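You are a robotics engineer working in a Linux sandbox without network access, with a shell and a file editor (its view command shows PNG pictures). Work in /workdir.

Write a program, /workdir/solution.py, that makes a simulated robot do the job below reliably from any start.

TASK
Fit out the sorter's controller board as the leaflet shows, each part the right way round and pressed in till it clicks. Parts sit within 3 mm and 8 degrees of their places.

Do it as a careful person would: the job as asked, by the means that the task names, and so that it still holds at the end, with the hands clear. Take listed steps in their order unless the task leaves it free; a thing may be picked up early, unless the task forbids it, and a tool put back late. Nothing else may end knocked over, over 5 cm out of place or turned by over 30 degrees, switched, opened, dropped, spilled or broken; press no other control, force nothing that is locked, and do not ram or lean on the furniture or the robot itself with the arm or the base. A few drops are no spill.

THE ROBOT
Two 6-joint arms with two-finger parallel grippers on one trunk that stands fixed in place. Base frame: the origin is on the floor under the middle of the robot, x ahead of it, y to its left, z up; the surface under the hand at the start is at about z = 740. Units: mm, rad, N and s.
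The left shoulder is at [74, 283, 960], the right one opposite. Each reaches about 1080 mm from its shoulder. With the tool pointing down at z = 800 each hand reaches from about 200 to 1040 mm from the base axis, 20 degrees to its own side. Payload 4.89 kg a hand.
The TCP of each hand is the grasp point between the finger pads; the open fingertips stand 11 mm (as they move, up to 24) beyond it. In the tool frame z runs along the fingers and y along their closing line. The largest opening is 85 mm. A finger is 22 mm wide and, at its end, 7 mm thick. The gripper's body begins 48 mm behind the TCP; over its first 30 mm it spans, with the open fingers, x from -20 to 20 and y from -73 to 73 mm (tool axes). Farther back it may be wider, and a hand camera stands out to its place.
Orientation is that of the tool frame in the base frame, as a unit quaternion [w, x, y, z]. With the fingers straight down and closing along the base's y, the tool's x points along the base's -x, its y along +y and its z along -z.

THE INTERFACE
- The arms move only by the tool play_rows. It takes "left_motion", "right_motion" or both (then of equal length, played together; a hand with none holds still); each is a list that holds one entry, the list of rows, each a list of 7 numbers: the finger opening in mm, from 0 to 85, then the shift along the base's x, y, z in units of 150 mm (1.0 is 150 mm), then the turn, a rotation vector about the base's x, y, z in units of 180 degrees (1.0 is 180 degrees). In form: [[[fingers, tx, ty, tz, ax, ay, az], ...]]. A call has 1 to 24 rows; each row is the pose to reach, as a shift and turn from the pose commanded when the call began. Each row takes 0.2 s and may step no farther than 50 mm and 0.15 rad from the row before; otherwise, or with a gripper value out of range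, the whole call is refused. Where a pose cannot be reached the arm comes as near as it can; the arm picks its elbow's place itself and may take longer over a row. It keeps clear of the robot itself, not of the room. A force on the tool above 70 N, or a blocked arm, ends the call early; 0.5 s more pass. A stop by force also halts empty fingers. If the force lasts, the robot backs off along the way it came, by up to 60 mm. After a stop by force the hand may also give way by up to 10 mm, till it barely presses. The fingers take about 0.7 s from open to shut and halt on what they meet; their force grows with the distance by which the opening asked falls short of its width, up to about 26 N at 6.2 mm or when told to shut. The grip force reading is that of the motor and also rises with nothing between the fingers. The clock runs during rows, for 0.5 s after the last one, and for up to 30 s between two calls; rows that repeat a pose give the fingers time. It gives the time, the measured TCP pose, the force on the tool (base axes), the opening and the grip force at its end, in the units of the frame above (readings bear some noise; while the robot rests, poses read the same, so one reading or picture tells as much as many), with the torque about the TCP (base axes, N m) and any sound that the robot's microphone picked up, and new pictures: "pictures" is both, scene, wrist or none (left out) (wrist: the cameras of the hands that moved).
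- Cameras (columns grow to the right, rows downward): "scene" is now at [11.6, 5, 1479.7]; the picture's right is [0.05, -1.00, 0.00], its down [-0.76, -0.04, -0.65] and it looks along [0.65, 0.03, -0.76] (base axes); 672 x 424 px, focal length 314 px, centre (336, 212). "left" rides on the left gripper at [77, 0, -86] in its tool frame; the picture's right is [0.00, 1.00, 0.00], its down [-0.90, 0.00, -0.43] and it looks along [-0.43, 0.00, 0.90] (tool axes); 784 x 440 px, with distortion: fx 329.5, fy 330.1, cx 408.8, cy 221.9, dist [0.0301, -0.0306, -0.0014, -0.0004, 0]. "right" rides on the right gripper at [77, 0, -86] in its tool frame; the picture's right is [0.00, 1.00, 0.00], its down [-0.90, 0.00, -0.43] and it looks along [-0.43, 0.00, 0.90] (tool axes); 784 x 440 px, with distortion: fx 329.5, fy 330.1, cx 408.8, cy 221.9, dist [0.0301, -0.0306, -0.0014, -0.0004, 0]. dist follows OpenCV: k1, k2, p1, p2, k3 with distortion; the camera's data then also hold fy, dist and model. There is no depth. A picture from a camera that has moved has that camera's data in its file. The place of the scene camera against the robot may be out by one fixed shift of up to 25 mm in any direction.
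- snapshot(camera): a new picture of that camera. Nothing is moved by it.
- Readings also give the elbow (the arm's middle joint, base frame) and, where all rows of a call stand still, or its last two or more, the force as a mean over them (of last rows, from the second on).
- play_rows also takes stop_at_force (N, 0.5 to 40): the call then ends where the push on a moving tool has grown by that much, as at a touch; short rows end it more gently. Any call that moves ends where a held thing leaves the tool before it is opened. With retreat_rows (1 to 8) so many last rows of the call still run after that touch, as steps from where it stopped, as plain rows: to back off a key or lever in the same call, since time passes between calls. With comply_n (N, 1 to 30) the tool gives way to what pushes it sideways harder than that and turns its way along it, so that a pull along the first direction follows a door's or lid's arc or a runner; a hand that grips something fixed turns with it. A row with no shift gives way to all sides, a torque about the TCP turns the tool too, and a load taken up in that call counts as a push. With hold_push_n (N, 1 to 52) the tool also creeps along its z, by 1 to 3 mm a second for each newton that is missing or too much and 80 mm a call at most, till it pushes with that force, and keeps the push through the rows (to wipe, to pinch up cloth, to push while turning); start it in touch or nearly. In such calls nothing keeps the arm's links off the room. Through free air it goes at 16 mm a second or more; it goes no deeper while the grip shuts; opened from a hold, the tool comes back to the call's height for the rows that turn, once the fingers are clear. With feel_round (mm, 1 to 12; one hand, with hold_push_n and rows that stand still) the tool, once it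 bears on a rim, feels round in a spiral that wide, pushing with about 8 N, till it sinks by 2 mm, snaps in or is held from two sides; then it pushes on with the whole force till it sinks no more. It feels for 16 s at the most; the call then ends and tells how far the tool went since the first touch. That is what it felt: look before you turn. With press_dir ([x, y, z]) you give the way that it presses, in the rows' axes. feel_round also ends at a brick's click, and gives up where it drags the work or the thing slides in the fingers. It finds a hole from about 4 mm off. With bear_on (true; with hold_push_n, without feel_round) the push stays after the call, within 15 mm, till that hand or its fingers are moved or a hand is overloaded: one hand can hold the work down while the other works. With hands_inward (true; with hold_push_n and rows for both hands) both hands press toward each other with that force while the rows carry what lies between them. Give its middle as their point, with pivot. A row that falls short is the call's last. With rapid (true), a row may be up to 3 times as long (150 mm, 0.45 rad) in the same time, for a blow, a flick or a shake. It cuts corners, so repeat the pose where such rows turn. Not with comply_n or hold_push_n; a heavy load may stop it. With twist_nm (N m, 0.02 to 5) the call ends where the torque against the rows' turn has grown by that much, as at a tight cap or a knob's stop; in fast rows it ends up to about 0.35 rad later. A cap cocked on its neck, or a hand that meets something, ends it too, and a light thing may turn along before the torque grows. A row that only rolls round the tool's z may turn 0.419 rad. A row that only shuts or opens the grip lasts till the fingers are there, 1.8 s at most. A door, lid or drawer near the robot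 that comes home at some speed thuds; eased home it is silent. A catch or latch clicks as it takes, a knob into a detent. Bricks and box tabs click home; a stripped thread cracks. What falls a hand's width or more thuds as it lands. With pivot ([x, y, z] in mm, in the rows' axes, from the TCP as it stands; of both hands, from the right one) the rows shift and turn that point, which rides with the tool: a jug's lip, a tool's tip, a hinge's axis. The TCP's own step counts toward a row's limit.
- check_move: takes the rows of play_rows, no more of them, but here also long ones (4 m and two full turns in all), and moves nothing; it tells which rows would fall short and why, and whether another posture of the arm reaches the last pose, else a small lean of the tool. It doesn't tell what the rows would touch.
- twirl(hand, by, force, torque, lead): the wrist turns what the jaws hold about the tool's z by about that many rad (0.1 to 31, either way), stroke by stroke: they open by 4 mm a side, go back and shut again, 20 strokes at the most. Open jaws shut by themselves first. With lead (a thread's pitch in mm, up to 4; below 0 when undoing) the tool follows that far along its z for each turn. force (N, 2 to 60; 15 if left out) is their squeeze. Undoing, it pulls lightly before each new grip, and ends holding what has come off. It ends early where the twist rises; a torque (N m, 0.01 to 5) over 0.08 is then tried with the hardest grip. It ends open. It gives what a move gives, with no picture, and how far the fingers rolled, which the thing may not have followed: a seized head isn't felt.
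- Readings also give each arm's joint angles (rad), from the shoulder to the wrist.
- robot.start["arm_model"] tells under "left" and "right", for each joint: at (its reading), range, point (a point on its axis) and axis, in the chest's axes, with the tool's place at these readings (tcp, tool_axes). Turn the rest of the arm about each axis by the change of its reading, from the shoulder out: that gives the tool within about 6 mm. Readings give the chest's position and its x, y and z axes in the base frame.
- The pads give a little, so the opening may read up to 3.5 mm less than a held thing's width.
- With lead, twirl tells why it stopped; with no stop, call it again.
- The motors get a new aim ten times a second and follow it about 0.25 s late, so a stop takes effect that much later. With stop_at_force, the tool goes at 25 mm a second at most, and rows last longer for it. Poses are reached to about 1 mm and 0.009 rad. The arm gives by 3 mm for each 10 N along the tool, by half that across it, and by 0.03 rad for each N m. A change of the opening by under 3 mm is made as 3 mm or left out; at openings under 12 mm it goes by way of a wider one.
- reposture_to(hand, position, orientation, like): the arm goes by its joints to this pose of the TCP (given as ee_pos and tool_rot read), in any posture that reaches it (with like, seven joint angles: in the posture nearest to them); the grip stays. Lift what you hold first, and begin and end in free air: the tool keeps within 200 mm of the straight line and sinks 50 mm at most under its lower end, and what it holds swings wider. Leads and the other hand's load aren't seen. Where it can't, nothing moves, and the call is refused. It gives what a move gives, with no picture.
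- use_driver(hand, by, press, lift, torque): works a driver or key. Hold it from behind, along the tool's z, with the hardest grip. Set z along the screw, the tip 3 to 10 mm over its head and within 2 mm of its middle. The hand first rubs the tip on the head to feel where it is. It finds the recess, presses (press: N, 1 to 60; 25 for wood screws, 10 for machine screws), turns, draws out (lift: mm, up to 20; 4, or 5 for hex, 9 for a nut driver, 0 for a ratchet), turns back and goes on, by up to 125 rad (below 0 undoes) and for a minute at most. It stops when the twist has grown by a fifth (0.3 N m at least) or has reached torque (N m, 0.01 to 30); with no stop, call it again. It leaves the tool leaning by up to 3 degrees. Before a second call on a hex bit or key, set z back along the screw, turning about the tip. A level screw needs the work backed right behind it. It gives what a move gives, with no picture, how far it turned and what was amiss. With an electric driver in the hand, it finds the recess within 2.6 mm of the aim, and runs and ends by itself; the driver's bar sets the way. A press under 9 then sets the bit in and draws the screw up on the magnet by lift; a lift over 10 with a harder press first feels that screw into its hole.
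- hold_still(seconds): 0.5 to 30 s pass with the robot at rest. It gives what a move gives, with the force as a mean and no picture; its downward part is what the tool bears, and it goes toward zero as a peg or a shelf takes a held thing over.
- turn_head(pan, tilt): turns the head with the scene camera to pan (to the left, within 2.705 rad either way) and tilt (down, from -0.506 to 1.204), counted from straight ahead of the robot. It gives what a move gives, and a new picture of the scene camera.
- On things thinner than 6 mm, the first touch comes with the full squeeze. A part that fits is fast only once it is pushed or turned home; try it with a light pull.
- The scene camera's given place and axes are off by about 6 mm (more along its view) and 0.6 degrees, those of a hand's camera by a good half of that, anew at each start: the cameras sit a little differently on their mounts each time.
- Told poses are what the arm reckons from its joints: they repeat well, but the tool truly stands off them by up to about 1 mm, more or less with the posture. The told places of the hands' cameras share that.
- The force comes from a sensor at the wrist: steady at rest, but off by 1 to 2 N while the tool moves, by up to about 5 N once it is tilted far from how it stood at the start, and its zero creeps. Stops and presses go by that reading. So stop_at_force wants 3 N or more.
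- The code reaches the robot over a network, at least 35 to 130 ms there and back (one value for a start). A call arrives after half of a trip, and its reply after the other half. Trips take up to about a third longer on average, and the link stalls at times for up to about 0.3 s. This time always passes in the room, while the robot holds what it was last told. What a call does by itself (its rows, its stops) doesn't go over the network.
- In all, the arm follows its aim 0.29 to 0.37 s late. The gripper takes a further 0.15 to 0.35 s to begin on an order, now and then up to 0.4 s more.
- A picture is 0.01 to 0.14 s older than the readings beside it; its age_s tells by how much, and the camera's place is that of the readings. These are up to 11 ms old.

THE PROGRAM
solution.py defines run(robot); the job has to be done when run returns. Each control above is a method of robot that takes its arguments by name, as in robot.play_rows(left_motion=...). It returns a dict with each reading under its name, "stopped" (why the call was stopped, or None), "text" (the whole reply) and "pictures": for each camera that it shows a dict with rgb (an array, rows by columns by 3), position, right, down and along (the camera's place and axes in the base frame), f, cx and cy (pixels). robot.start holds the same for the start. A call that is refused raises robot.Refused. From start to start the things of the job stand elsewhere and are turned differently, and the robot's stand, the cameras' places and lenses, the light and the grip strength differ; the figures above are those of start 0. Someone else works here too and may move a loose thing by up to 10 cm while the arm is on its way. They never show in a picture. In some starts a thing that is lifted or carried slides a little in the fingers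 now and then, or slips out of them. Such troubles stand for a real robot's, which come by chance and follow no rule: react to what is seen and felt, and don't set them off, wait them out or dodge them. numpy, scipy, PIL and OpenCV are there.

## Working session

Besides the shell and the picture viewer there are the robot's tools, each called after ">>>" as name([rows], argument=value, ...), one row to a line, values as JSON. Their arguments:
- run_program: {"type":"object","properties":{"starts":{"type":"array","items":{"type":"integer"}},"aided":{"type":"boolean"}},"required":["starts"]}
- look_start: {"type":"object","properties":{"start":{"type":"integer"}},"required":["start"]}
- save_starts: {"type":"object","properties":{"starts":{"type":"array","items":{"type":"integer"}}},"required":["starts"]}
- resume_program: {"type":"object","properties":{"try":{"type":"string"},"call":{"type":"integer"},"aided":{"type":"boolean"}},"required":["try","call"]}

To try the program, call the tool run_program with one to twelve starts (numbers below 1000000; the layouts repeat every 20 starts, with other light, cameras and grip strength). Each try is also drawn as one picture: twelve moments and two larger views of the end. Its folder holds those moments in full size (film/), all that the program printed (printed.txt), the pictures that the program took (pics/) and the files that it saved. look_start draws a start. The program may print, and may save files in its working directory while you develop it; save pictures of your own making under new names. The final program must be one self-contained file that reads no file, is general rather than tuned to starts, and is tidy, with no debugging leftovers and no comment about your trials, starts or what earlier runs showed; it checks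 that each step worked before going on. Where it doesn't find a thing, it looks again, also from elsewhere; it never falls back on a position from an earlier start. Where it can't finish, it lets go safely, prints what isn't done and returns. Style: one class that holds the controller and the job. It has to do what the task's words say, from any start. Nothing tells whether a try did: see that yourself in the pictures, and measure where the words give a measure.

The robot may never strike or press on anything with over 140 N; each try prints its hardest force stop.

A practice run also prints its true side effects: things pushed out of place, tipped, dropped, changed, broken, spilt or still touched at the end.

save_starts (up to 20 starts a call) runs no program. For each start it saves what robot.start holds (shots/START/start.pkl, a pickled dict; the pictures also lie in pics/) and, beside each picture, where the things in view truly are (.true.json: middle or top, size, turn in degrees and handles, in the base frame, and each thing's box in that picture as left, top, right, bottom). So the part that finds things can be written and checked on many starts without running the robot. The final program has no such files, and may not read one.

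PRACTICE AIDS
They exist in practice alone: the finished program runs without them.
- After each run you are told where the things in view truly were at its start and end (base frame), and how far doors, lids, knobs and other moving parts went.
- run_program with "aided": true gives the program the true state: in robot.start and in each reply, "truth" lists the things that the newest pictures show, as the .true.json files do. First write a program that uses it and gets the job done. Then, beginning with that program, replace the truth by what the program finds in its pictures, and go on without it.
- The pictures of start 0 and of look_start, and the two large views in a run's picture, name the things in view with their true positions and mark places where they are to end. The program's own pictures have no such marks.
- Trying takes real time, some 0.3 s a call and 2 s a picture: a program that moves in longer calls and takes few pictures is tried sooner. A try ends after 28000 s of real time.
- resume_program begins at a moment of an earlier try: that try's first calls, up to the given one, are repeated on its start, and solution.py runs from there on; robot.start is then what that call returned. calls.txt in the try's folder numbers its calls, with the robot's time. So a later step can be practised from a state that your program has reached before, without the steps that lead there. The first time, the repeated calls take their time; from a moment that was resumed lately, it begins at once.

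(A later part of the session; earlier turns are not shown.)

>>> run_program(starts=[72,73,74,75,76,77,78,79,80,82,85,86])

```text
start 72: the program ran to its end; ended at 1127 s after 461 calls; force stops 0; side effects: none; picture: runs/020_start72/film.png
truly, at the start (base frame, mm): blue relay middle [558.0, 332.0, 750.0], turned 105.0 degrees; orange relay middle [623.0, 261.0, 758.0], turned -44.0 degrees; blue relay middle [811.0, -260.0, 758.0], turned 153.0 degrees; orange relay middle [706.0, 125.0, 760.0], turned -90.0 degrees; yellow fuse middle [680.0, 329.0, 742.0], turned 75.0 degrees; red fuse middle [530.0, -258.0, 750.0], turned -126.0 degrees; purple fuse middle [602.0, -247.0, 750.0], turned -77.0 degrees; red driver board middle [763.0, 324.0, 750.0], turned -140.0 degrees; red driver board middle [801.0, -390.0, 752.0], turned -25.0 degrees; processor board middle [655.0, -240.0, 760.0], turned -90.0 degrees; display board middle [655.0, 165.0, 759.0], turned -90.0 degrees; short terminal plug middle [786.0, 167.0, 754.0], turned -123.0 degrees; long terminal plug middle [706.0, -322.0, 754.0], turned -139.0 degrees; short terminal plug middle [813.0, -311.0, 754.0], turned -161.0 degrees; medium terminal plug middle [592.0, 166.0, 754.0], turned -102.0 degrees; black buzzer middle [730.0, -225.0, 761.0], turned -90.0 degrees
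truly, at the end (base frame, mm): blue relay middle [698.0, -20.0, 778.0], turned -90.0 degrees; orange relay middle [698.0, 22.0, 778.0], turned -90.0 degrees; blue relay middle [698.0, 64.0, 778.0], turned -90.0 degrees; orange relay middle [698.0, -62.0, 778.0], turned -90.0 degrees; yellow fuse middle [706.0, -150.0, 774.0], turned -90.0 degrees; red fuse middle [674.0, -150.0, 774.0], turned -90.0 degrees; purple fuse middle [642.0, -150.0, 774.0], turned -90.0 degrees; red driver board middle [648.0, -112.0, 776.0], turned -90.0 degrees; red driver board middle [648.0, -70.0, 776.0], turned -90.0 degrees; processor board middle [648.0, 50.0, 772.0], turned -90.0 degrees; display board middle [648.0, -18.0, 771.0], turned -90.0 degrees; short terminal plug middle [596.0, -26.0, 774.0], turned -90.0 degrees; long terminal plug middle [596.0, 20.0, 774.0], turned -90.0 degrees; short terminal plug middle [596.0, 64.0, 774.0], turned -90.0 degrees; medium terminal plug middle [596.0, -70.0, 774.0], turned -90.0 degrees; black buzzer middle [698.0, -106.0, 773.0], turned 105.0 degrees
Setback: the orange relay slipped out of the fingers.
Setback: the buzzer slipped out of the fingers.
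All parts are fitted.

start 73: the program ran to its end; ended at 1186 s after 456 calls; force stops 0; side effects: none; picture: runs/020_start73/film.png
truly, at the start (base frame, mm): blue relay middle [772.0, 338.0, 758.0], turned 60.0 degrees; orange relay middle [618.0, 322.0, 758.0], turned -157.0 degrees; blue relay middle [788.0, -40.0, 758.0], turned -131.0 degrees; orange relay middle [730.0, 245.0, 766.0], turned -90.0 degrees; yellow fuse middle [617.0, 465.0, 742.0], turned 46.0 degrees; red fuse middle [551.0, -321.0, 744.0], turned 92.0 degrees; purple fuse middle [580.0, -125.0, 762.0], turned -90.0 degrees; red driver board middle [773.0, 389.0, 758.0], turned 26.0 degrees; red driver board middle [777.0, -320.0, 750.0], turned 155.0 degrees; processor board middle [655.0, -139.0, 760.0], turned -90.0 degrees; display board middle [655.0, 265.0, 759.0], turned -90.0 degrees; short terminal plug middle [536.0, 372.0, 754.0], turned 51.0 degrees; long terminal plug middle [659.0, -199.0, 754.0], turned -130.0 degrees; short terminal plug middle [799.0, 22.0, 754.0], turned -32.0 degrees; medium terminal plug middle [580.0, 245.0, 762.0], turned 0.0 degrees; black buzzer middle [696.0, -117.0, 758.0], turned -157.0 degrees
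truly, at the end (base frame, mm): blue relay middle [698.0, 80.0, 778.0], turned -90.0 degrees; orange relay middle [698.0, 38.0, 778.0], turned -90.0 degrees; blue relay middle [698.0, 164.0, 778.0], turned -90.0 degrees; orange relay middle [698.0, 122.0, 778.0], turned -90.0 degrees; yellow fuse middle [706.0, -49.0, 774.0], turned -90.0 degrees; red fuse middle [674.0, -50.0, 774.0], turned -90.0 degrees; purple fuse middle [642.0, -49.0, 774.0], turned -90.0 degrees; red driver board middle [648.0, 30.0, 776.0], turned -90.0 degrees; red driver board middle [648.0, -12.0, 776.0], turned -90.0 degrees; processor board middle [648.0, 151.0, 772.0], turned -90.0 degrees; display board middle [648.0, 82.0, 771.0], turned -90.0 degrees; short terminal plug middle [596.0, 75.0, 774.0], turned -90.0 degrees; long terminal plug middle [596.0, 120.0, 774.0], turned -90.0 degrees; short terminal plug middle [596.0, 164.0, 774.0], turned -90.0 degrees; medium terminal plug middle [596.0, 30.0, 774.0], turned -90.0 degrees; black buzzer middle [698.0, -6.0, 773.0], turned 118.0 degrees
Setback: a hand did not get where it was sent.
All parts are fitted.

start 74: the program ran to its end; ended at 1102 s after 442 calls; force stops 0; side effects: none; picture: runs/020_start74/film.png
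truly, at the start (base frame, mm): blue relay middle [615.0, 412.0, 750.0], turned 10.0 degrees; orange relay middle [678.0, 372.0, 750.0], turned -148.0 degrees; blue relay middle [881.0, -235.0, 753.0], turned -106.0 degrees; orange relay middle [817.0, 65.0, 758.0], turned 35.0 degrees; yellow fuse middle [839.0, 297.0, 750.0], turned -174.0 degrees; red fuse middle [689.0, -255.0, 750.0], turned 25.0 degrees; purple fuse middle [810.0, -86.0, 750.0], turned -178.0 degrees; red driver board middle [594.0, 332.0, 758.0], turned -28.0 degrees; red driver board middle [824.0, -203.0, 758.0], turned 176.0 degrees; processor board middle [705.0, -189.0, 760.0], turned -90.0 degrees; display board middle [705.0, 215.0, 759.0], turned -90.0 degrees; short terminal plug middle [863.0, 343.0, 754.0], turned 28.0 degrees; long terminal plug middle [771.0, -365.0, 746.0], turned 153.0 degrees; short terminal plug middle [836.0, -308.0, 754.0], turned -64.0 degrees; medium terminal plug middle [633.0, 168.0, 754.0], turned 76.0 degrees; black buzzer middle [803.0, -153.0, 758.0], turned 9.0 degrees
truly, at the end (base frame, mm): blue relay middle [748.0, 30.0, 778.0], turned -90.0 degrees; orange relay middle [748.0, 72.0, 778.0], turned -89.0 degrees; blue relay middle [748.0, 114.0, 778.0], turned -90.0 degrees; orange relay middle [748.0, -12.0, 778.0], turned -90.0 degrees; yellow fuse middle [756.0, -100.0, 774.0], turned -90.0 degrees; red fuse middle [724.0, -100.0, 774.0], turned -90.0 degrees; purple fuse middle [692.0, -100.0, 774.0], turned -90.0 degrees; red driver board middle [698.0, -20.0, 776.0], turned -90.0 degrees; red driver board middle [698.0, -62.0, 776.0], turned -90.0 degrees; processor board middle [698.0, 100.0, 772.0], turned -90.0 degrees; display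 board middle [698.0, 32.0, 772.0], turned -90.0 degrees; short terminal plug middle [646.0, 115.0, 774.0], turned -90.0 degrees; long terminal plug middle [646.0, 70.0, 774.0], turned -89.0 degrees; short terminal plug middle [646.0, 24.0, 774.0], turned -90.0 degrees; medium terminal plug middle [646.0, -20.0, 774.0], turned -90.0 degrees; black buzzer middle [748.0, -56.0, 773.0], turned -95.0 degrees
All parts are fitted.

start 75: the program ran to its end; ended at 1176 s after 473 calls; force stops 0; side effects: none; picture: runs/020_start75/film.png
truly, at the start (base frame, mm): blue relay middle [495.0, 313.0, 758.0], turned 61.0 degrees; orange relay middle [501.0, 244.0, 758.0], turned 77.0 degrees; blue relay middle [511.0, -339.0, 755.0], turned 84.0 degrees; orange relay middle [720.0, 99.0, 758.0], turned 35.0 degrees; yellow fuse middle [730.0, 256.0, 750.0], turned -117.0 degrees; red fuse middle [573.0, -303.0, 750.0], turned -19.0 degrees; purple fuse middle [553.0, -184.0, 750.0], turned 3.0 degrees; red driver board middle [549.0, 295.0, 758.0], turned 101.0 degrees; red driver board middle [720.0, -370.0, 753.0], turned -13.0 degrees; processor board middle [605.0, -190.0, 760.0], turned -90.0 degrees; display board middle [652.0, 213.0, 757.0], turned 162.0 degrees; short terminal plug middle [605.0, 358.0, 750.0], turned -7.0 degrees; long terminal plug middle [770.0, -317.0, 753.0], turned -15.0 degrees; short terminal plug middle [550.0, -275.0, 754.0], turned -3.0 degrees; medium terminal plug middle [530.0, 195.0, 762.0], turned 0.0 degrees; black buzzer middle [555.0, -154.0, 758.0], turned 38.0 degrees
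truly, at the end (base frame, mm): blue relay middle [648.0, 30.0, 778.0], turned -90.0 degrees; orange relay middle [648.0, 72.0, 778.0], turned -90.0 degrees; blue relay middle [648.0, 114.0, 778.0], turned -90.0 degrees; orange relay middle [648.0, -12.0, 778.0], turned -90.0 degrees; yellow fuse middle [656.0, -100.0, 774.0], turned -90.0 degrees; red fuse middle [624.0, -100.0, 774.0], turned -90.0 degrees; purple fuse middle [592.0, -100.0, 774.0], turned -90.0 degrees; red driver board middle [598.0, -62.0, 776.0], turned -90.0 degrees; red driver board middle [598.0, -20.0, 776.0], turned -90.0 degrees; processor board middle [598.0, 100.0, 772.0], turned -90.0 degrees; display board middle [598.0, 32.0, 771.0], turned -90.0 degrees; short terminal plug middle [546.0, 24.0, 775.0], turned -90.0 degrees; long terminal plug middle [546.0, 70.0, 775.0], turned -90.0 degrees; short terminal plug middle [546.0, 114.0, 774.0], turned -90.0 degrees; medium terminal plug middle [546.0, -20.0, 774.0], turned -90.0 degrees; black buzzer middle [648.0, -56.0, 773.0], turned -53.0 degrees
Setback: the orange relay has moved.
Setback: the yellow fuse lies badly in the fingers.
All parts are fitted.

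start 76: the program ran to its end; ended at 1301 s after 504 calls; force stops 0; side effects: none; picture: runs/020_start76/film.png
truly, at the start (base frame, mm): blue relay middle [752.0, 332.0, 758.0], turned 19.0 degrees; orange relay middle [605.0, 413.0, 753.0], turned -15.0 degrees; blue relay middle [742.0, -22.0, 758.0], turned 67.0 degrees; orange relay middle [652.0, 231.0, 758.0], turned -10.0 degrees; yellow fuse middle [495.0, 250.0, 750.0], turned 169.0 degrees; red fuse middle [406.0, -288.0, 742.0], turned 140.0 degrees; red driver board middle [562.0, 354.0, 758.0], turned 26.0 degrees; red driver board middle [712.0, -227.0, 758.0], turned -22.0 degrees; processor board middle [605.0, -140.0, 760.0], turned -90.0 degrees; display board middle [605.0, 265.0, 759.0], turned -90.0 degrees; short terminal plug middle [597.0, 333.0, 754.0], turned 98.0 degrees; long terminal plug middle [726.0, -80.0, 754.0], turned 98.0 degrees; short terminal plug middle [651.0, -189.0, 754.0], turned -1.0 degrees; medium terminal plug middle [530.0, 245.0, 762.0], turned 0.0 degrees; black buzzer middle [558.0, -132.0, 758.0], turned -143.0 degrees; white knob middle [729.0, 83.0, 756.0], turned -103.0 degrees
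truly, at the end (base frame, mm): blue relay middle [648.0, 164.0, 778.0], turned -91.0 degrees; orange relay middle [648.0, 122.0, 778.0], turned -90.0 degrees; blue relay middle [648.0, 80.0, 778.0], turned -90.0 degrees; orange relay middle [648.0, 38.0, 778.0], turned -90.0 degrees; yellow fuse middle [656.0, -50.0, 774.0], turned -90.0 degrees; red fuse middle [624.0, -50.0, 774.0], turned -90.0 degrees; purple fuse middle [592.0, -50.0, 774.0], turned -90.0 degrees; red driver board middle [598.0, 30.0, 776.0], turned -90.0 degrees; red driver board middle [598.0, -12.0, 776.0], turned -90.0 degrees; processor board middle [598.0, 151.0, 772.0], turned -90.0 degrees; display board middle [598.0, 82.0, 772.0], turned -90.0 degrees; short terminal plug middle [546.0, 74.0, 774.0], turned -90.0 degrees; long terminal plug middle [546.0, 120.0, 775.0], turned -90.0 degrees; short terminal plug middle [546.0, 164.0, 774.0], turned -90.0 degrees; medium terminal plug middle [546.0, 30.0, 774.0], turned -90.0 degrees; black buzzer middle [648.0, -6.0, 773.0], turned 131.0 degrees
Setback: the yellow fuse slipped out of the fingers.
Setback: the fingers did not get the short plug as planned.
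Setback: the short plug slipped out of the fingers.
Setback: the long plug has moved.
Setback: the fingers did not get the short plug as planned.
All parts are fitted.

start 77: the program ran to its end; ended at 1160 s after 456 calls; force stops 0; side effects: none; picture: runs/020_start77/film.png
truly, at the start (base frame, mm): blue relay middle [604.0, 275.0, 758.0], turned 111.0 degrees; orange relay middle [534.0, 220.0, 758.0], turned 177.0 degrees; blue relay middle [707.0, -258.0, 758.0], turned 158.0 degrees; orange relay middle [722.0, 56.0, 758.0], turned 179.0 degrees; yellow fuse middle [500.0, 337.0, 750.0], turned -30.0 degrees; red fuse middle [824.0, -259.0, 742.0], turned -94.0 degrees; purple fuse middle [637.0, -201.0, 750.0], turned 124.0 degrees; red driver board middle [596.0, 411.0, 750.0], turned -179.0 degrees; red driver board middle [719.0, -206.0, 758.0], turned 156.0 degrees; processor board middle [605.0, -190.0, 760.0], turned -90.0 degrees; display board middle [605.0, 215.0, 759.0], turned -90.0 degrees; short terminal plug middle [550.0, 361.0, 749.0], turned -107.0 degrees; long terminal plug middle [775.0, -323.0, 751.0], turned 1.0 degrees; short terminal plug middle [468.0, -318.0, 752.0], turned -128.0 degrees; medium terminal plug middle [552.0, 167.0, 754.0], turned 165.0 degrees; black buzzer middle [686.0, -152.0, 758.0], turned 166.0 degrees
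truly, at the end (base frame, mm): blue relay middle [648.0, 31.0, 778.0], turned -90.0 degrees; orange relay middle [648.0, -11.0, 778.0], turned -90.0 degrees; blue relay middle [648.0, 115.0, 778.0], turned -90.0 degrees; orange relay middle [648.0, 73.0, 778.0], turned -90.0 degrees; yellow fuse middle [656.0, -99.0, 774.0], turned -90.0 degrees; red fuse middle [624.0, -100.0, 774.0], turned -90.0 degrees; purple fuse middle [592.0, -100.0, 774.0], turned -90.0 degrees; red driver board middle [598.0, -19.0, 776.0], turned -90.0 degrees; red driver board middle [598.0, -61.0, 776.0], turned -90.0 degrees; processor board middle [598.0, 101.0, 772.0], turned -90.0 degrees; display board middle [598.0, 33.0, 772.0], turned -90.0 degrees; short terminal plug middle [546.0, 25.0, 775.0], turned -90.0 degrees; long terminal plug middle [545.0, 71.0, 775.0], turned -90.0 degrees; short terminal plug middle [546.0, 115.0, 774.0], turned -90.0 degrees; medium terminal plug middle [546.0, -19.0, 775.0], turned -90.0 degrees; black buzzer middle [648.0, -55.0, 773.0], turned 77.0 degrees
All parts are fitted.

start 78: the program ran to its end; ended at 1093 s after 428 calls; force stops 0; side effects: none; picture: runs/020_start78/film.png
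truly, at the start (base frame, mm): blue relay middle [784.0, 330.0, 758.0], turned 81.0 degrees; orange relay middle [796.0, 176.0, 758.0], turned 66.0 degrees; blue relay middle [534.0, -138.0, 758.0], turned 84.0 degrees; orange relay middle [771.0, 122.0, 758.0], turned -28.0 degrees; yellow fuse middle [695.0, 315.0, 750.0], turned 100.0 degrees; red fuse middle [537.0, -85.0, 750.0], turned 120.0 degrees; purple fuse middle [613.0, -135.0, 750.0], turned 156.0 degrees; red driver board middle [766.0, 376.0, 758.0], turned 62.0 degrees; red driver board middle [709.0, -290.0, 752.0], turned 0.0 degrees; processor board middle [655.0, -139.0, 760.0], turned -90.0 degrees; display board middle [655.0, 265.0, 759.0], turned -90.0 degrees; short terminal plug middle [558.0, 408.0, 749.0], turned 166.0 degrees; long terminal plug middle [729.0, -339.0, 748.0], turned 36.0 degrees; short terminal plug middle [772.0, -184.0, 754.0], turned -91.0 degrees; medium terminal plug middle [580.0, 245.0, 762.0], turned 0.0 degrees; black buzzer middle [739.0, -105.0, 758.0], turned 178.0 degrees
truly, at the end (base frame, mm): blue relay middle [698.0, 80.0, 778.0], turned -90.0 degrees; orange relay middle [698.0, 38.0, 778.0], turned -90.0 degrees; blue relay middle [698.0, 164.0, 778.0], turned -90.0 degrees; orange relay middle [698.0, 122.0, 778.0], turned -90.0 degrees; yellow fuse middle [706.0, -49.0, 774.0], turned -90.0 degrees; red fuse middle [674.0, -50.0, 774.0], turned -90.0 degrees; purple fuse middle [642.0, -50.0, 774.0], turned -90.0 degrees; red driver board middle [648.0, -12.0, 776.0], turned -90.0 degrees; red driver board middle [648.0, 30.0, 776.0], turned -90.0 degrees; processor board middle [648.0, 151.0, 772.0], turned -90.0 degrees; display board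 middle [648.0, 82.0, 772.0], turned -90.0 degrees; short terminal plug middle [596.0, 164.0, 774.0], turned -90.0 degrees; long terminal plug middle [596.0, 120.0, 775.0], turned -90.0 degrees; short terminal plug middle [596.0, 74.0, 775.0], turned -90.0 degrees; medium terminal plug middle [596.0, 30.0, 774.0], turned -90.0 degrees; black buzzer middle [698.0, -6.0, 773.0], turned 21.0 degrees
All parts are fitted.

start 79: the program ran to its end; ended at 1337 s after 507 calls; force stops 0; side effects: none; picture: runs/020_start79/film.png
truly, at the start (base frame, mm): blue relay middle [491.0, 236.0, 758.0], turned 162.0 degrees; orange relay middle [612.0, 357.0, 756.0], turned 134.0 degrees; blue relay middle [485.0, -212.0, 758.0], turned -109.0 degrees; orange relay middle [723.0, 119.0, 758.0], turned -64.0 degrees; yellow fuse middle [731.0, 187.0, 750.0], turned 174.0 degrees; red fuse middle [590.0, -398.0, 742.0], turned -152.0 degrees; purple fuse middle [551.0, -171.0, 750.0], turned -86.0 degrees; red driver board middle [550.0, 322.0, 758.0], turned 0.0 degrees; red driver board middle [751.0, -345.0, 750.0], turned 172.0 degrees; processor board middle [605.0, -190.0, 760.0], turned -90.0 degrees; display board middle [605.0, 215.0, 759.0], turned -90.0 degrees; short terminal plug middle [700.0, 294.0, 756.0], turned -3.0 degrees; long terminal plug middle [644.0, -228.0, 754.0], turned 96.0 degrees; short terminal plug middle [712.0, -219.0, 754.0], turned -4.0 degrees; medium terminal plug middle [565.0, 221.0, 754.0], turned 71.0 degrees; black buzzer middle [703.0, -152.0, 758.0], turned 135.0 degrees
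truly, at the end (base frame, mm): blue relay middle [648.0, 114.0, 778.0], turned -90.0 degrees; orange relay middle [648.0, -12.0, 778.0], turned -90.0 degrees; blue relay middle [648.0, 30.0, 778.0], turned -90.0 degrees; orange relay middle [648.0, 72.0, 778.0], turned -90.0 degrees; yellow fuse middle [656.0, -99.0, 774.0], turned -90.0 degrees; red fuse middle [624.0, -100.0, 774.0], turned -90.0 degrees; purple fuse middle [592.0, -100.0, 774.0], turned -90.0 degrees; red driver board middle [598.0, -20.0, 776.0], turned -90.0 degrees; red driver board middle [598.0, -62.0, 776.0], turned -90.0 degrees; processor board middle [598.0, 101.0, 772.0], turned -90.0 degrees; display board middle [598.0, 33.0, 772.0], turned -90.0 degrees; short terminal plug middle [546.0, 114.0, 774.0], turned -89.0 degrees; long terminal plug middle [546.0, 70.0, 774.0], turned -90.0 degrees; short terminal plug middle [546.0, 24.0, 774.0], turned -90.0 degrees; medium terminal plug middle [546.0, -19.0, 774.0], turned -90.0 degrees; black buzzer middle [648.0, -56.0, 773.0], turned 37.0 degrees
Setback: the display slipped out of the fingers.
Setback: the orange relay slipped out of the fingers.
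All parts are fitted.

start 80: the program ran to its end; ended at 1212 s after 464 calls; force stops 0; side effects: none; picture: runs/020_start80/film.png
truly, at the start (base frame, mm): blue relay middle [547.0, 347.0, 758.0], turned 166.0 degrees; orange relay middle [786.0, 277.0, 758.0], turned 162.0 degrees; blue relay middle [772.0, -264.0, 758.0], turned 72.0 degrees; orange relay middle [726.0, 211.0, 758.0], turned -107.0 degrees; yellow fuse middle [780.0, 142.0, 750.0], turned 133.0 degrees; red fuse middle [535.0, -262.0, 750.0], turned -120.0 degrees; purple fuse middle [683.0, -133.0, 750.0], turned 166.0 degrees; red driver board middle [768.0, 426.0, 752.0], turned -169.0 degrees; red driver board middle [698.0, -221.0, 758.0], turned 95.0 degrees; processor board middle [617.0, -131.0, 757.0], turned 110.0 degrees; display board middle [655.0, 265.0, 759.0], turned -90.0 degrees; short terminal plug middle [540.0, 398.0, 754.0], turned -60.0 degrees; long terminal plug middle [530.0, -215.0, 754.0], turned -116.0 degrees; short terminal plug middle [525.0, -94.0, 754.0], turned 152.0 degrees; medium terminal plug middle [621.0, 219.0, 754.0], turned 22.0 degrees; black buzzer middle [743.0, -97.0, 758.0], turned 5.0 degrees
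truly, at the end (base frame, mm): blue relay middle [698.0, 164.0, 778.0], turned -90.0 degrees; orange relay middle [698.0, 38.0, 778.0], turned -90.0 degrees; blue relay middle [698.0, 81.0, 778.0], turned -90.0 degrees; orange relay middle [698.0, 122.0, 778.0], turned -90.0 degrees; yellow fuse middle [706.0, -50.0, 774.0], turned -90.0 degrees; red fuse middle [674.0, -49.0, 774.0], turned -90.0 degrees; purple fuse middle [642.0, -50.0, 774.0], turned -90.0 degrees; red driver board middle [648.0, -12.0, 776.0], turned -90.0 degrees; red driver board middle [648.0, 30.0, 776.0], turned -90.0 degrees; processor board middle [648.0, 151.0, 772.0], turned -90.0 degrees; display board middle [648.0, 82.0, 772.0], turned -90.0 degrees; short terminal plug middle [596.0, 75.0, 774.0], turned -90.0 degrees; long terminal plug middle [596.0, 120.0, 774.0], turned -90.0 degrees; short terminal plug middle [596.0, 165.0, 774.0], turned -90.0 degrees; medium terminal plug middle [596.0, 30.0, 774.0], turned -90.0 degrees; black buzzer middle [698.0, -6.0, 773.0], turned -169.0 degrees
Setback: the red fuse lies badly in the fingers.
Setback: the red fuse slipped out of the fingers.
Setback: the purple fuse slipped out of the fingers.
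All parts are fitted.

start 82: the program ran to its end; ended at 1215 s after 466 calls; force stops 0; side effects: none; picture: runs/020_start82/film.png
truly, at the start (base frame, mm): blue relay middle [551.0, 423.0, 752.0], turned -87.0 degrees; orange relay middle [603.0, 374.0, 758.0], turned -165.0 degrees; blue relay middle [767.0, -237.0, 758.0], turned 127.0 degrees; orange relay middle [758.0, 98.0, 758.0], turned -99.0 degrees; yellow fuse middle [627.0, 359.0, 750.0], turned -78.0 degrees; red fuse middle [553.0, -276.0, 750.0], turned 10.0 degrees; purple fuse middle [750.0, -146.0, 750.0], turned 37.0 degrees; red driver board middle [629.0, 447.0, 750.0], turned 167.0 degrees; red driver board middle [747.0, -316.0, 750.0], turned 60.0 degrees; processor board middle [655.0, -140.0, 760.0], turned -90.0 degrees; display board middle [655.0, 265.0, 759.0], turned -90.0 degrees; short terminal plug middle [565.0, 496.0, 746.0], turned 138.0 degrees; long terminal plug middle [529.0, -141.0, 754.0], turned 63.0 degrees; short terminal plug middle [808.0, -321.0, 746.0], turned 48.0 degrees; medium terminal plug middle [600.0, 220.0, 754.0], turned -3.0 degrees; black buzzer middle [700.0, -100.0, 758.0], turned 123.0 degrees
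truly, at the end (base frame, mm): blue relay middle [698.0, 164.0, 778.0], turned -90.0 degrees; orange relay middle [698.0, 38.0, 778.0], turned -90.0 degrees; blue relay middle [698.0, 80.0, 778.0], turned -90.0 degrees; orange relay middle [698.0, 122.0, 778.0], turned -90.0 degrees; yellow fuse middle [706.0, -50.0, 774.0], turned -90.0 degrees; red fuse middle [674.0, -50.0, 774.0], turned -90.0 degrees; purple fuse middle [642.0, -50.0, 774.0], turned -90.0 degrees; red driver board middle [648.0, -12.0, 776.0], turned -90.0 degrees; red driver board middle [648.0, 30.0, 776.0], turned -90.0 degrees; processor board middle [648.0, 150.0, 772.0], turned -90.0 degrees; display board middle [648.0, 82.0, 772.0], turned -90.0 degrees; short terminal plug middle [596.0, 164.0, 774.0], turned -90.0 degrees; long terminal plug middle [596.0, 120.0, 774.0], turned -90.0 degrees; short terminal plug middle [596.0, 74.0, 775.0], turned -90.0 degrees; medium terminal plug middle [596.0, 30.0, 774.0], turned -90.0 degrees; black buzzer middle [698.0, -6.0, 773.0], turned 29.0 degrees
Setback: the blue relay has moved.
All parts are fitted.

start 85: the program ran to its end; ended at 1230 s after 481 calls; force stops 0; side effects: none; picture: runs/020_start85/film.png
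truly, at the start (base frame, mm): blue relay middle [566.0, 240.0, 758.0], turned 153.0 degrees; orange relay middle [694.0, 348.0, 758.0], turned -17.0 degrees; blue relay middle [643.0, -238.0, 758.0], turned 57.0 degrees; orange relay middle [713.0, 88.0, 758.0], turned 89.0 degrees; yellow fuse middle [606.0, 248.0, 750.0], turned 50.0 degrees; red fuse middle [544.0, -390.0, 745.0], turned 36.0 degrees; purple fuse middle [619.0, -193.0, 763.0], turned 37.0 degrees; red driver board middle [700.0, 220.0, 758.0], turned 95.0 degrees; red driver board middle [698.0, -270.0, 758.0], turned -96.0 degrees; processor board middle [570.0, -166.0, 757.0], turned 90.0 degrees; display board middle [593.0, 178.0, 757.0], turned -12.0 degrees; short terminal plug middle [507.0, 319.0, 754.0], turned -61.0 degrees; long terminal plug middle [741.0, -200.0, 754.0], turned -33.0 degrees; short terminal plug middle [740.0, -326.0, 754.0], turned -164.0 degrees; medium terminal plug middle [530.0, 195.0, 762.0], turned 0.0 degrees; black buzzer middle [708.0, -181.0, 757.0], turned -89.0 degrees
truly, at the end (base frame, mm): blue relay middle [648.0, 114.0, 778.0], turned -90.0 degrees; orange relay middle [648.0, 72.0, 778.0], turned -90.0 degrees; blue relay middle [648.0, 30.0, 778.0], turned -90.0 degrees; orange relay middle [648.0, -12.0, 778.0], turned -91.0 degrees; yellow fuse middle [656.0, -100.0, 774.0], turned -90.0 degrees; red fuse middle [624.0, -100.0, 774.0], turned -90.0 degrees; purple fuse middle [592.0, -100.0, 774.0], turned 90.0 degrees; red driver board middle [598.0, -20.0, 776.0], turned -90.0 degrees; red driver board middle [598.0, -62.0, 776.0], turned -90.0 degrees; processor board middle [598.0, 100.0, 772.0], turned -90.0 degrees; display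 board middle [598.0, 32.0, 771.0], turned -90.0 degrees; short terminal plug middle [546.0, 24.0, 774.0], turned -90.0 degrees; long terminal plug middle [546.0, 70.0, 774.0], turned -90.0 degrees; short terminal plug middle [546.0, 114.0, 774.0], turned -90.0 degrees; medium terminal plug middle [546.0, -20.0, 774.0], turned -90.0 degrees; black buzzer middle [648.0, -56.0, 773.0], turned -76.0 degrees
Setback: the blue relay slipped out of the fingers.
All parts are fitted.

start 86: the program ran to its end; ended at 1409 s after 537 calls; force stops 0; side effects: none; picture: runs/020_start86/film.png
truly, at the start (base frame, mm): blue relay middle [840.0, 129.0, 758.0], turned -18.0 degrees; orange relay middle [776.0, 362.0, 755.0], turned 165.0 degrees; blue relay middle [691.0, -341.0, 756.0], turned 27.0 degrees; orange relay middle [809.0, 189.0, 758.0], turned 120.0 degrees; yellow fuse middle [748.0, 309.0, 750.0], turned -15.0 degrees; red fuse middle [593.0, -379.0, 746.0], turned 101.0 degrees; purple fuse middle [630.0, -175.0, 762.0], turned -90.0 degrees; red driver board middle [607.0, 322.0, 758.0], turned 37.0 degrees; red driver board middle [863.0, -347.0, 750.0], turned 174.0 degrees; processor board middle [705.0, -190.0, 760.0], turned -90.0 degrees; display board middle [705.0, 215.0, 759.0], turned -90.0 degrees; short terminal plug middle [658.0, 360.0, 746.0], turned -111.0 degrees; long terminal plug middle [837.0, -215.0, 754.0], turned 166.0 degrees; short terminal plug middle [817.0, -64.0, 754.0], turned 136.0 degrees; medium terminal plug middle [664.0, 195.0, 754.0], turned -93.0 degrees; black buzzer middle [739.0, -165.0, 758.0], turned 0.0 degrees
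truly, at the end (base frame, mm): blue relay middle [748.0, 30.0, 778.0], turned -90.0 degrees; orange relay middle [748.0, 72.0, 778.0], turned -90.0 degrees; blue relay middle [748.0, 114.0, 778.0], turned -90.0 degrees; orange relay middle [748.0, -12.0, 778.0], turned -90.0 degrees; yellow fuse middle [756.0, -100.0, 774.0], turned -90.0 degrees; red fuse middle [724.0, -100.0, 774.0], turned -90.0 degrees; purple fuse middle [692.0, -100.0, 774.0], turned -90.0 degrees; red driver board middle [698.0, -20.0, 776.0], turned -90.0 degrees; red driver board middle [698.0, -62.0, 776.0], turned -90.0 degrees; processor board middle [698.0, 100.0, 772.0], turned -90.0 degrees; display board middle [698.0, 32.0, 772.0], turned -90.0 degrees; short terminal plug middle [646.0, 114.0, 775.0], turned -90.0 degrees; long terminal plug middle [646.0, 70.0, 775.0], turned -90.0 degrees; short terminal plug middle [646.0, 24.0, 774.0], turned -90.0 degrees; medium terminal plug middle [646.0, -20.0, 774.0], turned -90.0 degrees; black buzzer middle [748.0, -56.0, 773.0], turned -23.0 degrees
Setback: the display slipped out of the fingers.
Setback: the red fuse lies badly in the fingers.
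Setback: the medium plug slipped out of the fingers.
Setback: the buzzer has moved.
All parts are fitted.
```

```bash
cd /workdir && cp -r src src_020 && cp solution.py final_020.py && cat > dev/w6.py <<'E'
import cv2,glob,sys,numpy as np
ims=[]
for r in sorted(glob.glob(f'/workdir/runs/{sys.argv[1]}_start*')):
    P=sorted(glob.glob(r+'/pics/*_right.png'),key=lambda p:int(p.split('/')[-1].split('_')[0]))
    best=None
    for p in P[-3:]:
        im=cv2.imread(p)
        best=im if best is None else best
    im=cv2.imread(P[-2]); im=cv2.resize(im[:330,150:700],None,fx=.82,fy=.82,interpolation=cv2.INTER_AREA); cv2.putText(im,r.split('start')[-1],(4,18),0,.6,(255,0,255),2); ims.append(im)
ims+=[0*ims[0]]*(-len(ims)%3)
cv2.imwrite('/workdir/pics/a.png',np.vstack([np.hstack(ims[i:i+3]) for i in range(0,len(ims),3)]))
E
python dev/w6.py 020; cat runs/020_start73/printed.txt | head
```

```text
Setback: a hand did not get where it was sent.
All parts are fitted.
```

View /workdir/pics/a.png

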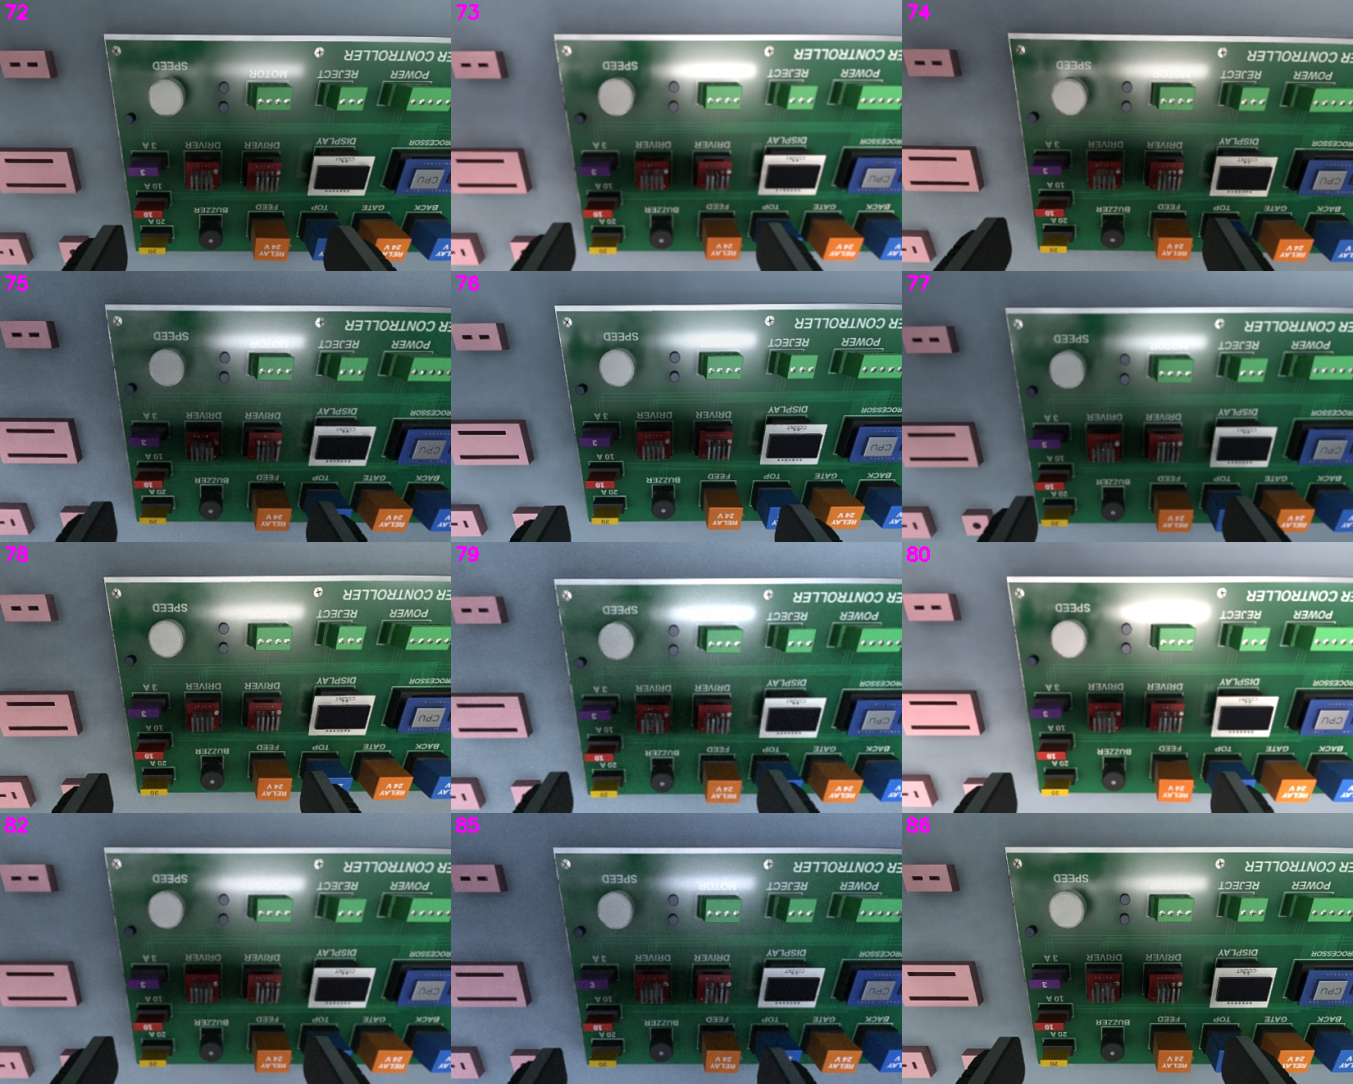

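```bash
cd /workdir && cmp solution.py final_020.py && echo same && python -m py_compile solution.py && echo compiles && wc -l solution.py && grep -nE "^class |^def |open\(|pickle|truth|imwrite|\.save\(" solution.py
```

```text
same
compiles
2135 solution.py
23:def changed(record, **values):
29:def frame(rot=None, at=(0, 0, 0)):
38:def shift(x, y, z):
42:def turn(axis, degrees):
49:def inverse(pose):
53:def apply(pose, points):
57:def nudge(steps):
66:def step_of(pose):
70:def unit(v):
74:def apart(a, b):
80:def swing(a, b):
88:def prism(outline, z0, z1, colour):
92:def box(x, y, dx, dy, z0, z1, colour=None):
97:def rod(x, y, diameter, z0, z1, colour=None, sides=12):
102:def keyed(x, y, dx, dy, cut, z0, z1, colour):
109:def placed(solids, pose):
115:def corners_of(solid):
120:def make_body(solids):
134:def block_of(body):
138:def make_shape(solids, pitch):
164:def skin(body, pitch):
188:def distance(shape, points):
194:def cast(shape, starts, ends):
205:def visible(shape, eye):
215:def blurred(image, sigma):
219:def make_view(picture):
230:def past(view, blockers):
235:def pixels(view, local):
247:def project(view, points):
251:def sample(view, points):
260:def blank(view, solids, pose):
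270:def shows(view, points, margin=3):
282:def find_edges(view, points, tangents, reach):
307:def fit_edges(shape, pose, views, reaches, slack):
341:def relay(colour):
346:def fuse(colour):
351:def plug(ways):
358:def module(colour, width, depth, row, back, front):
397:def footprint(name):
401:def slots(name, x, y):
436:def tip_depth(gap):
441:def finger_solids(gap):
452:def finger_shape(gap):
459:def posture(hand, pose):
473:def reaches(hand, pose, floor):
480:def glide(hand, start, end, step):
505:def plane_points(half, grain):
510:def contrast(rgb, shown):
517:def draw_kit(eye, half, grain):
529:def match_kit(view, guess, half, play, grain, turns, lifts):
543:def sight_board(view, guess, play):
550:def solve_mount(sightings, mount):
580:def tones(rgb, tint):
586:def measure_tint(views):
594:def likeness(tone, usual, colour, shaded):
620:def make_ground(fitted, board):
639:def height_at(heights, points, origin):
645:def headroom(shape, poses, ground, pins=True):
654:def is_round(name):
658:def is_keyed(name):
663:def rests(name):
678:def model_of(name):
700:def make_patch(view, target, half=46.0):
737:def rate(name, poses, patches, sharp):
762:def settle(name, seeds, judge, spread, rounds=9, keep=32):
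787:def resting_poses(name, spot, ground):
800:def look_alikes(name, pose):
806:def judged(name, pose, patches, slack, hidden=0.3):
818:def evidence(part):
822:def middle_of(part):
826:def on_board(part):
830:def overlap(a, b):
843:def find_lying(name, spot, patches, ground):
877:def ways_held(name, guess, tool):
885:def find_held(name, ways, tool, views):
913:def sign_of(name):
922:def colour_map(colours, height, views, centre, half, ground):
942:def spots_of(sign, views, centre, half, ground):
952:def patches_at(spot, views, ground, count=4):
965:def identify(names, spot, views, ground):
972:def distinct(parts):
981:def find_parts(wanted, views, centre, half, tries, ground):
994:def comb(name, views, centre, half, ground):
1002:def find_leads(part, views):
1029:def twins(name):
1035:def fine_skin(name):
1039:def grips_along(name, closing, approach, offsets, rough=False):
1071:def tool_of(grip):
1076:def both_ways(grip):
1081:def finger_points(poses, gaps):
1088:def make_terrain(things, centre, leads=()):
1106:def wrist_clear(tool, terrain):
1111:def finger_room(poses, gaps, heights, origin):
1116:def with_room(grips, pose, terrain, least):
1133:def picking_grips(name, pose, terrain):
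1149:def rough_grips(name, pose, terrain, every=10):
1159:def ways_out(name, pose, terrain):
1193:def shoves(name, pose, terrain):
1213:def top_grips(name):
1224:def side_grips(name):
1233:def from_below(grip):
1237:def from_above(grip):
1242:def hand_shape(gap):
1246:def fingers_clear(first, grips, room):
1258:def hands_clear(first, second):
1268:def meeting_turn(giver, give, take):
1277:def alike(a, b):
1282:def first_of(grips, by_offset):
1291:def few(grips):
1309:class GiveUp(Exception):
1316:class BoardFitter:
2134:def run(robot):
```

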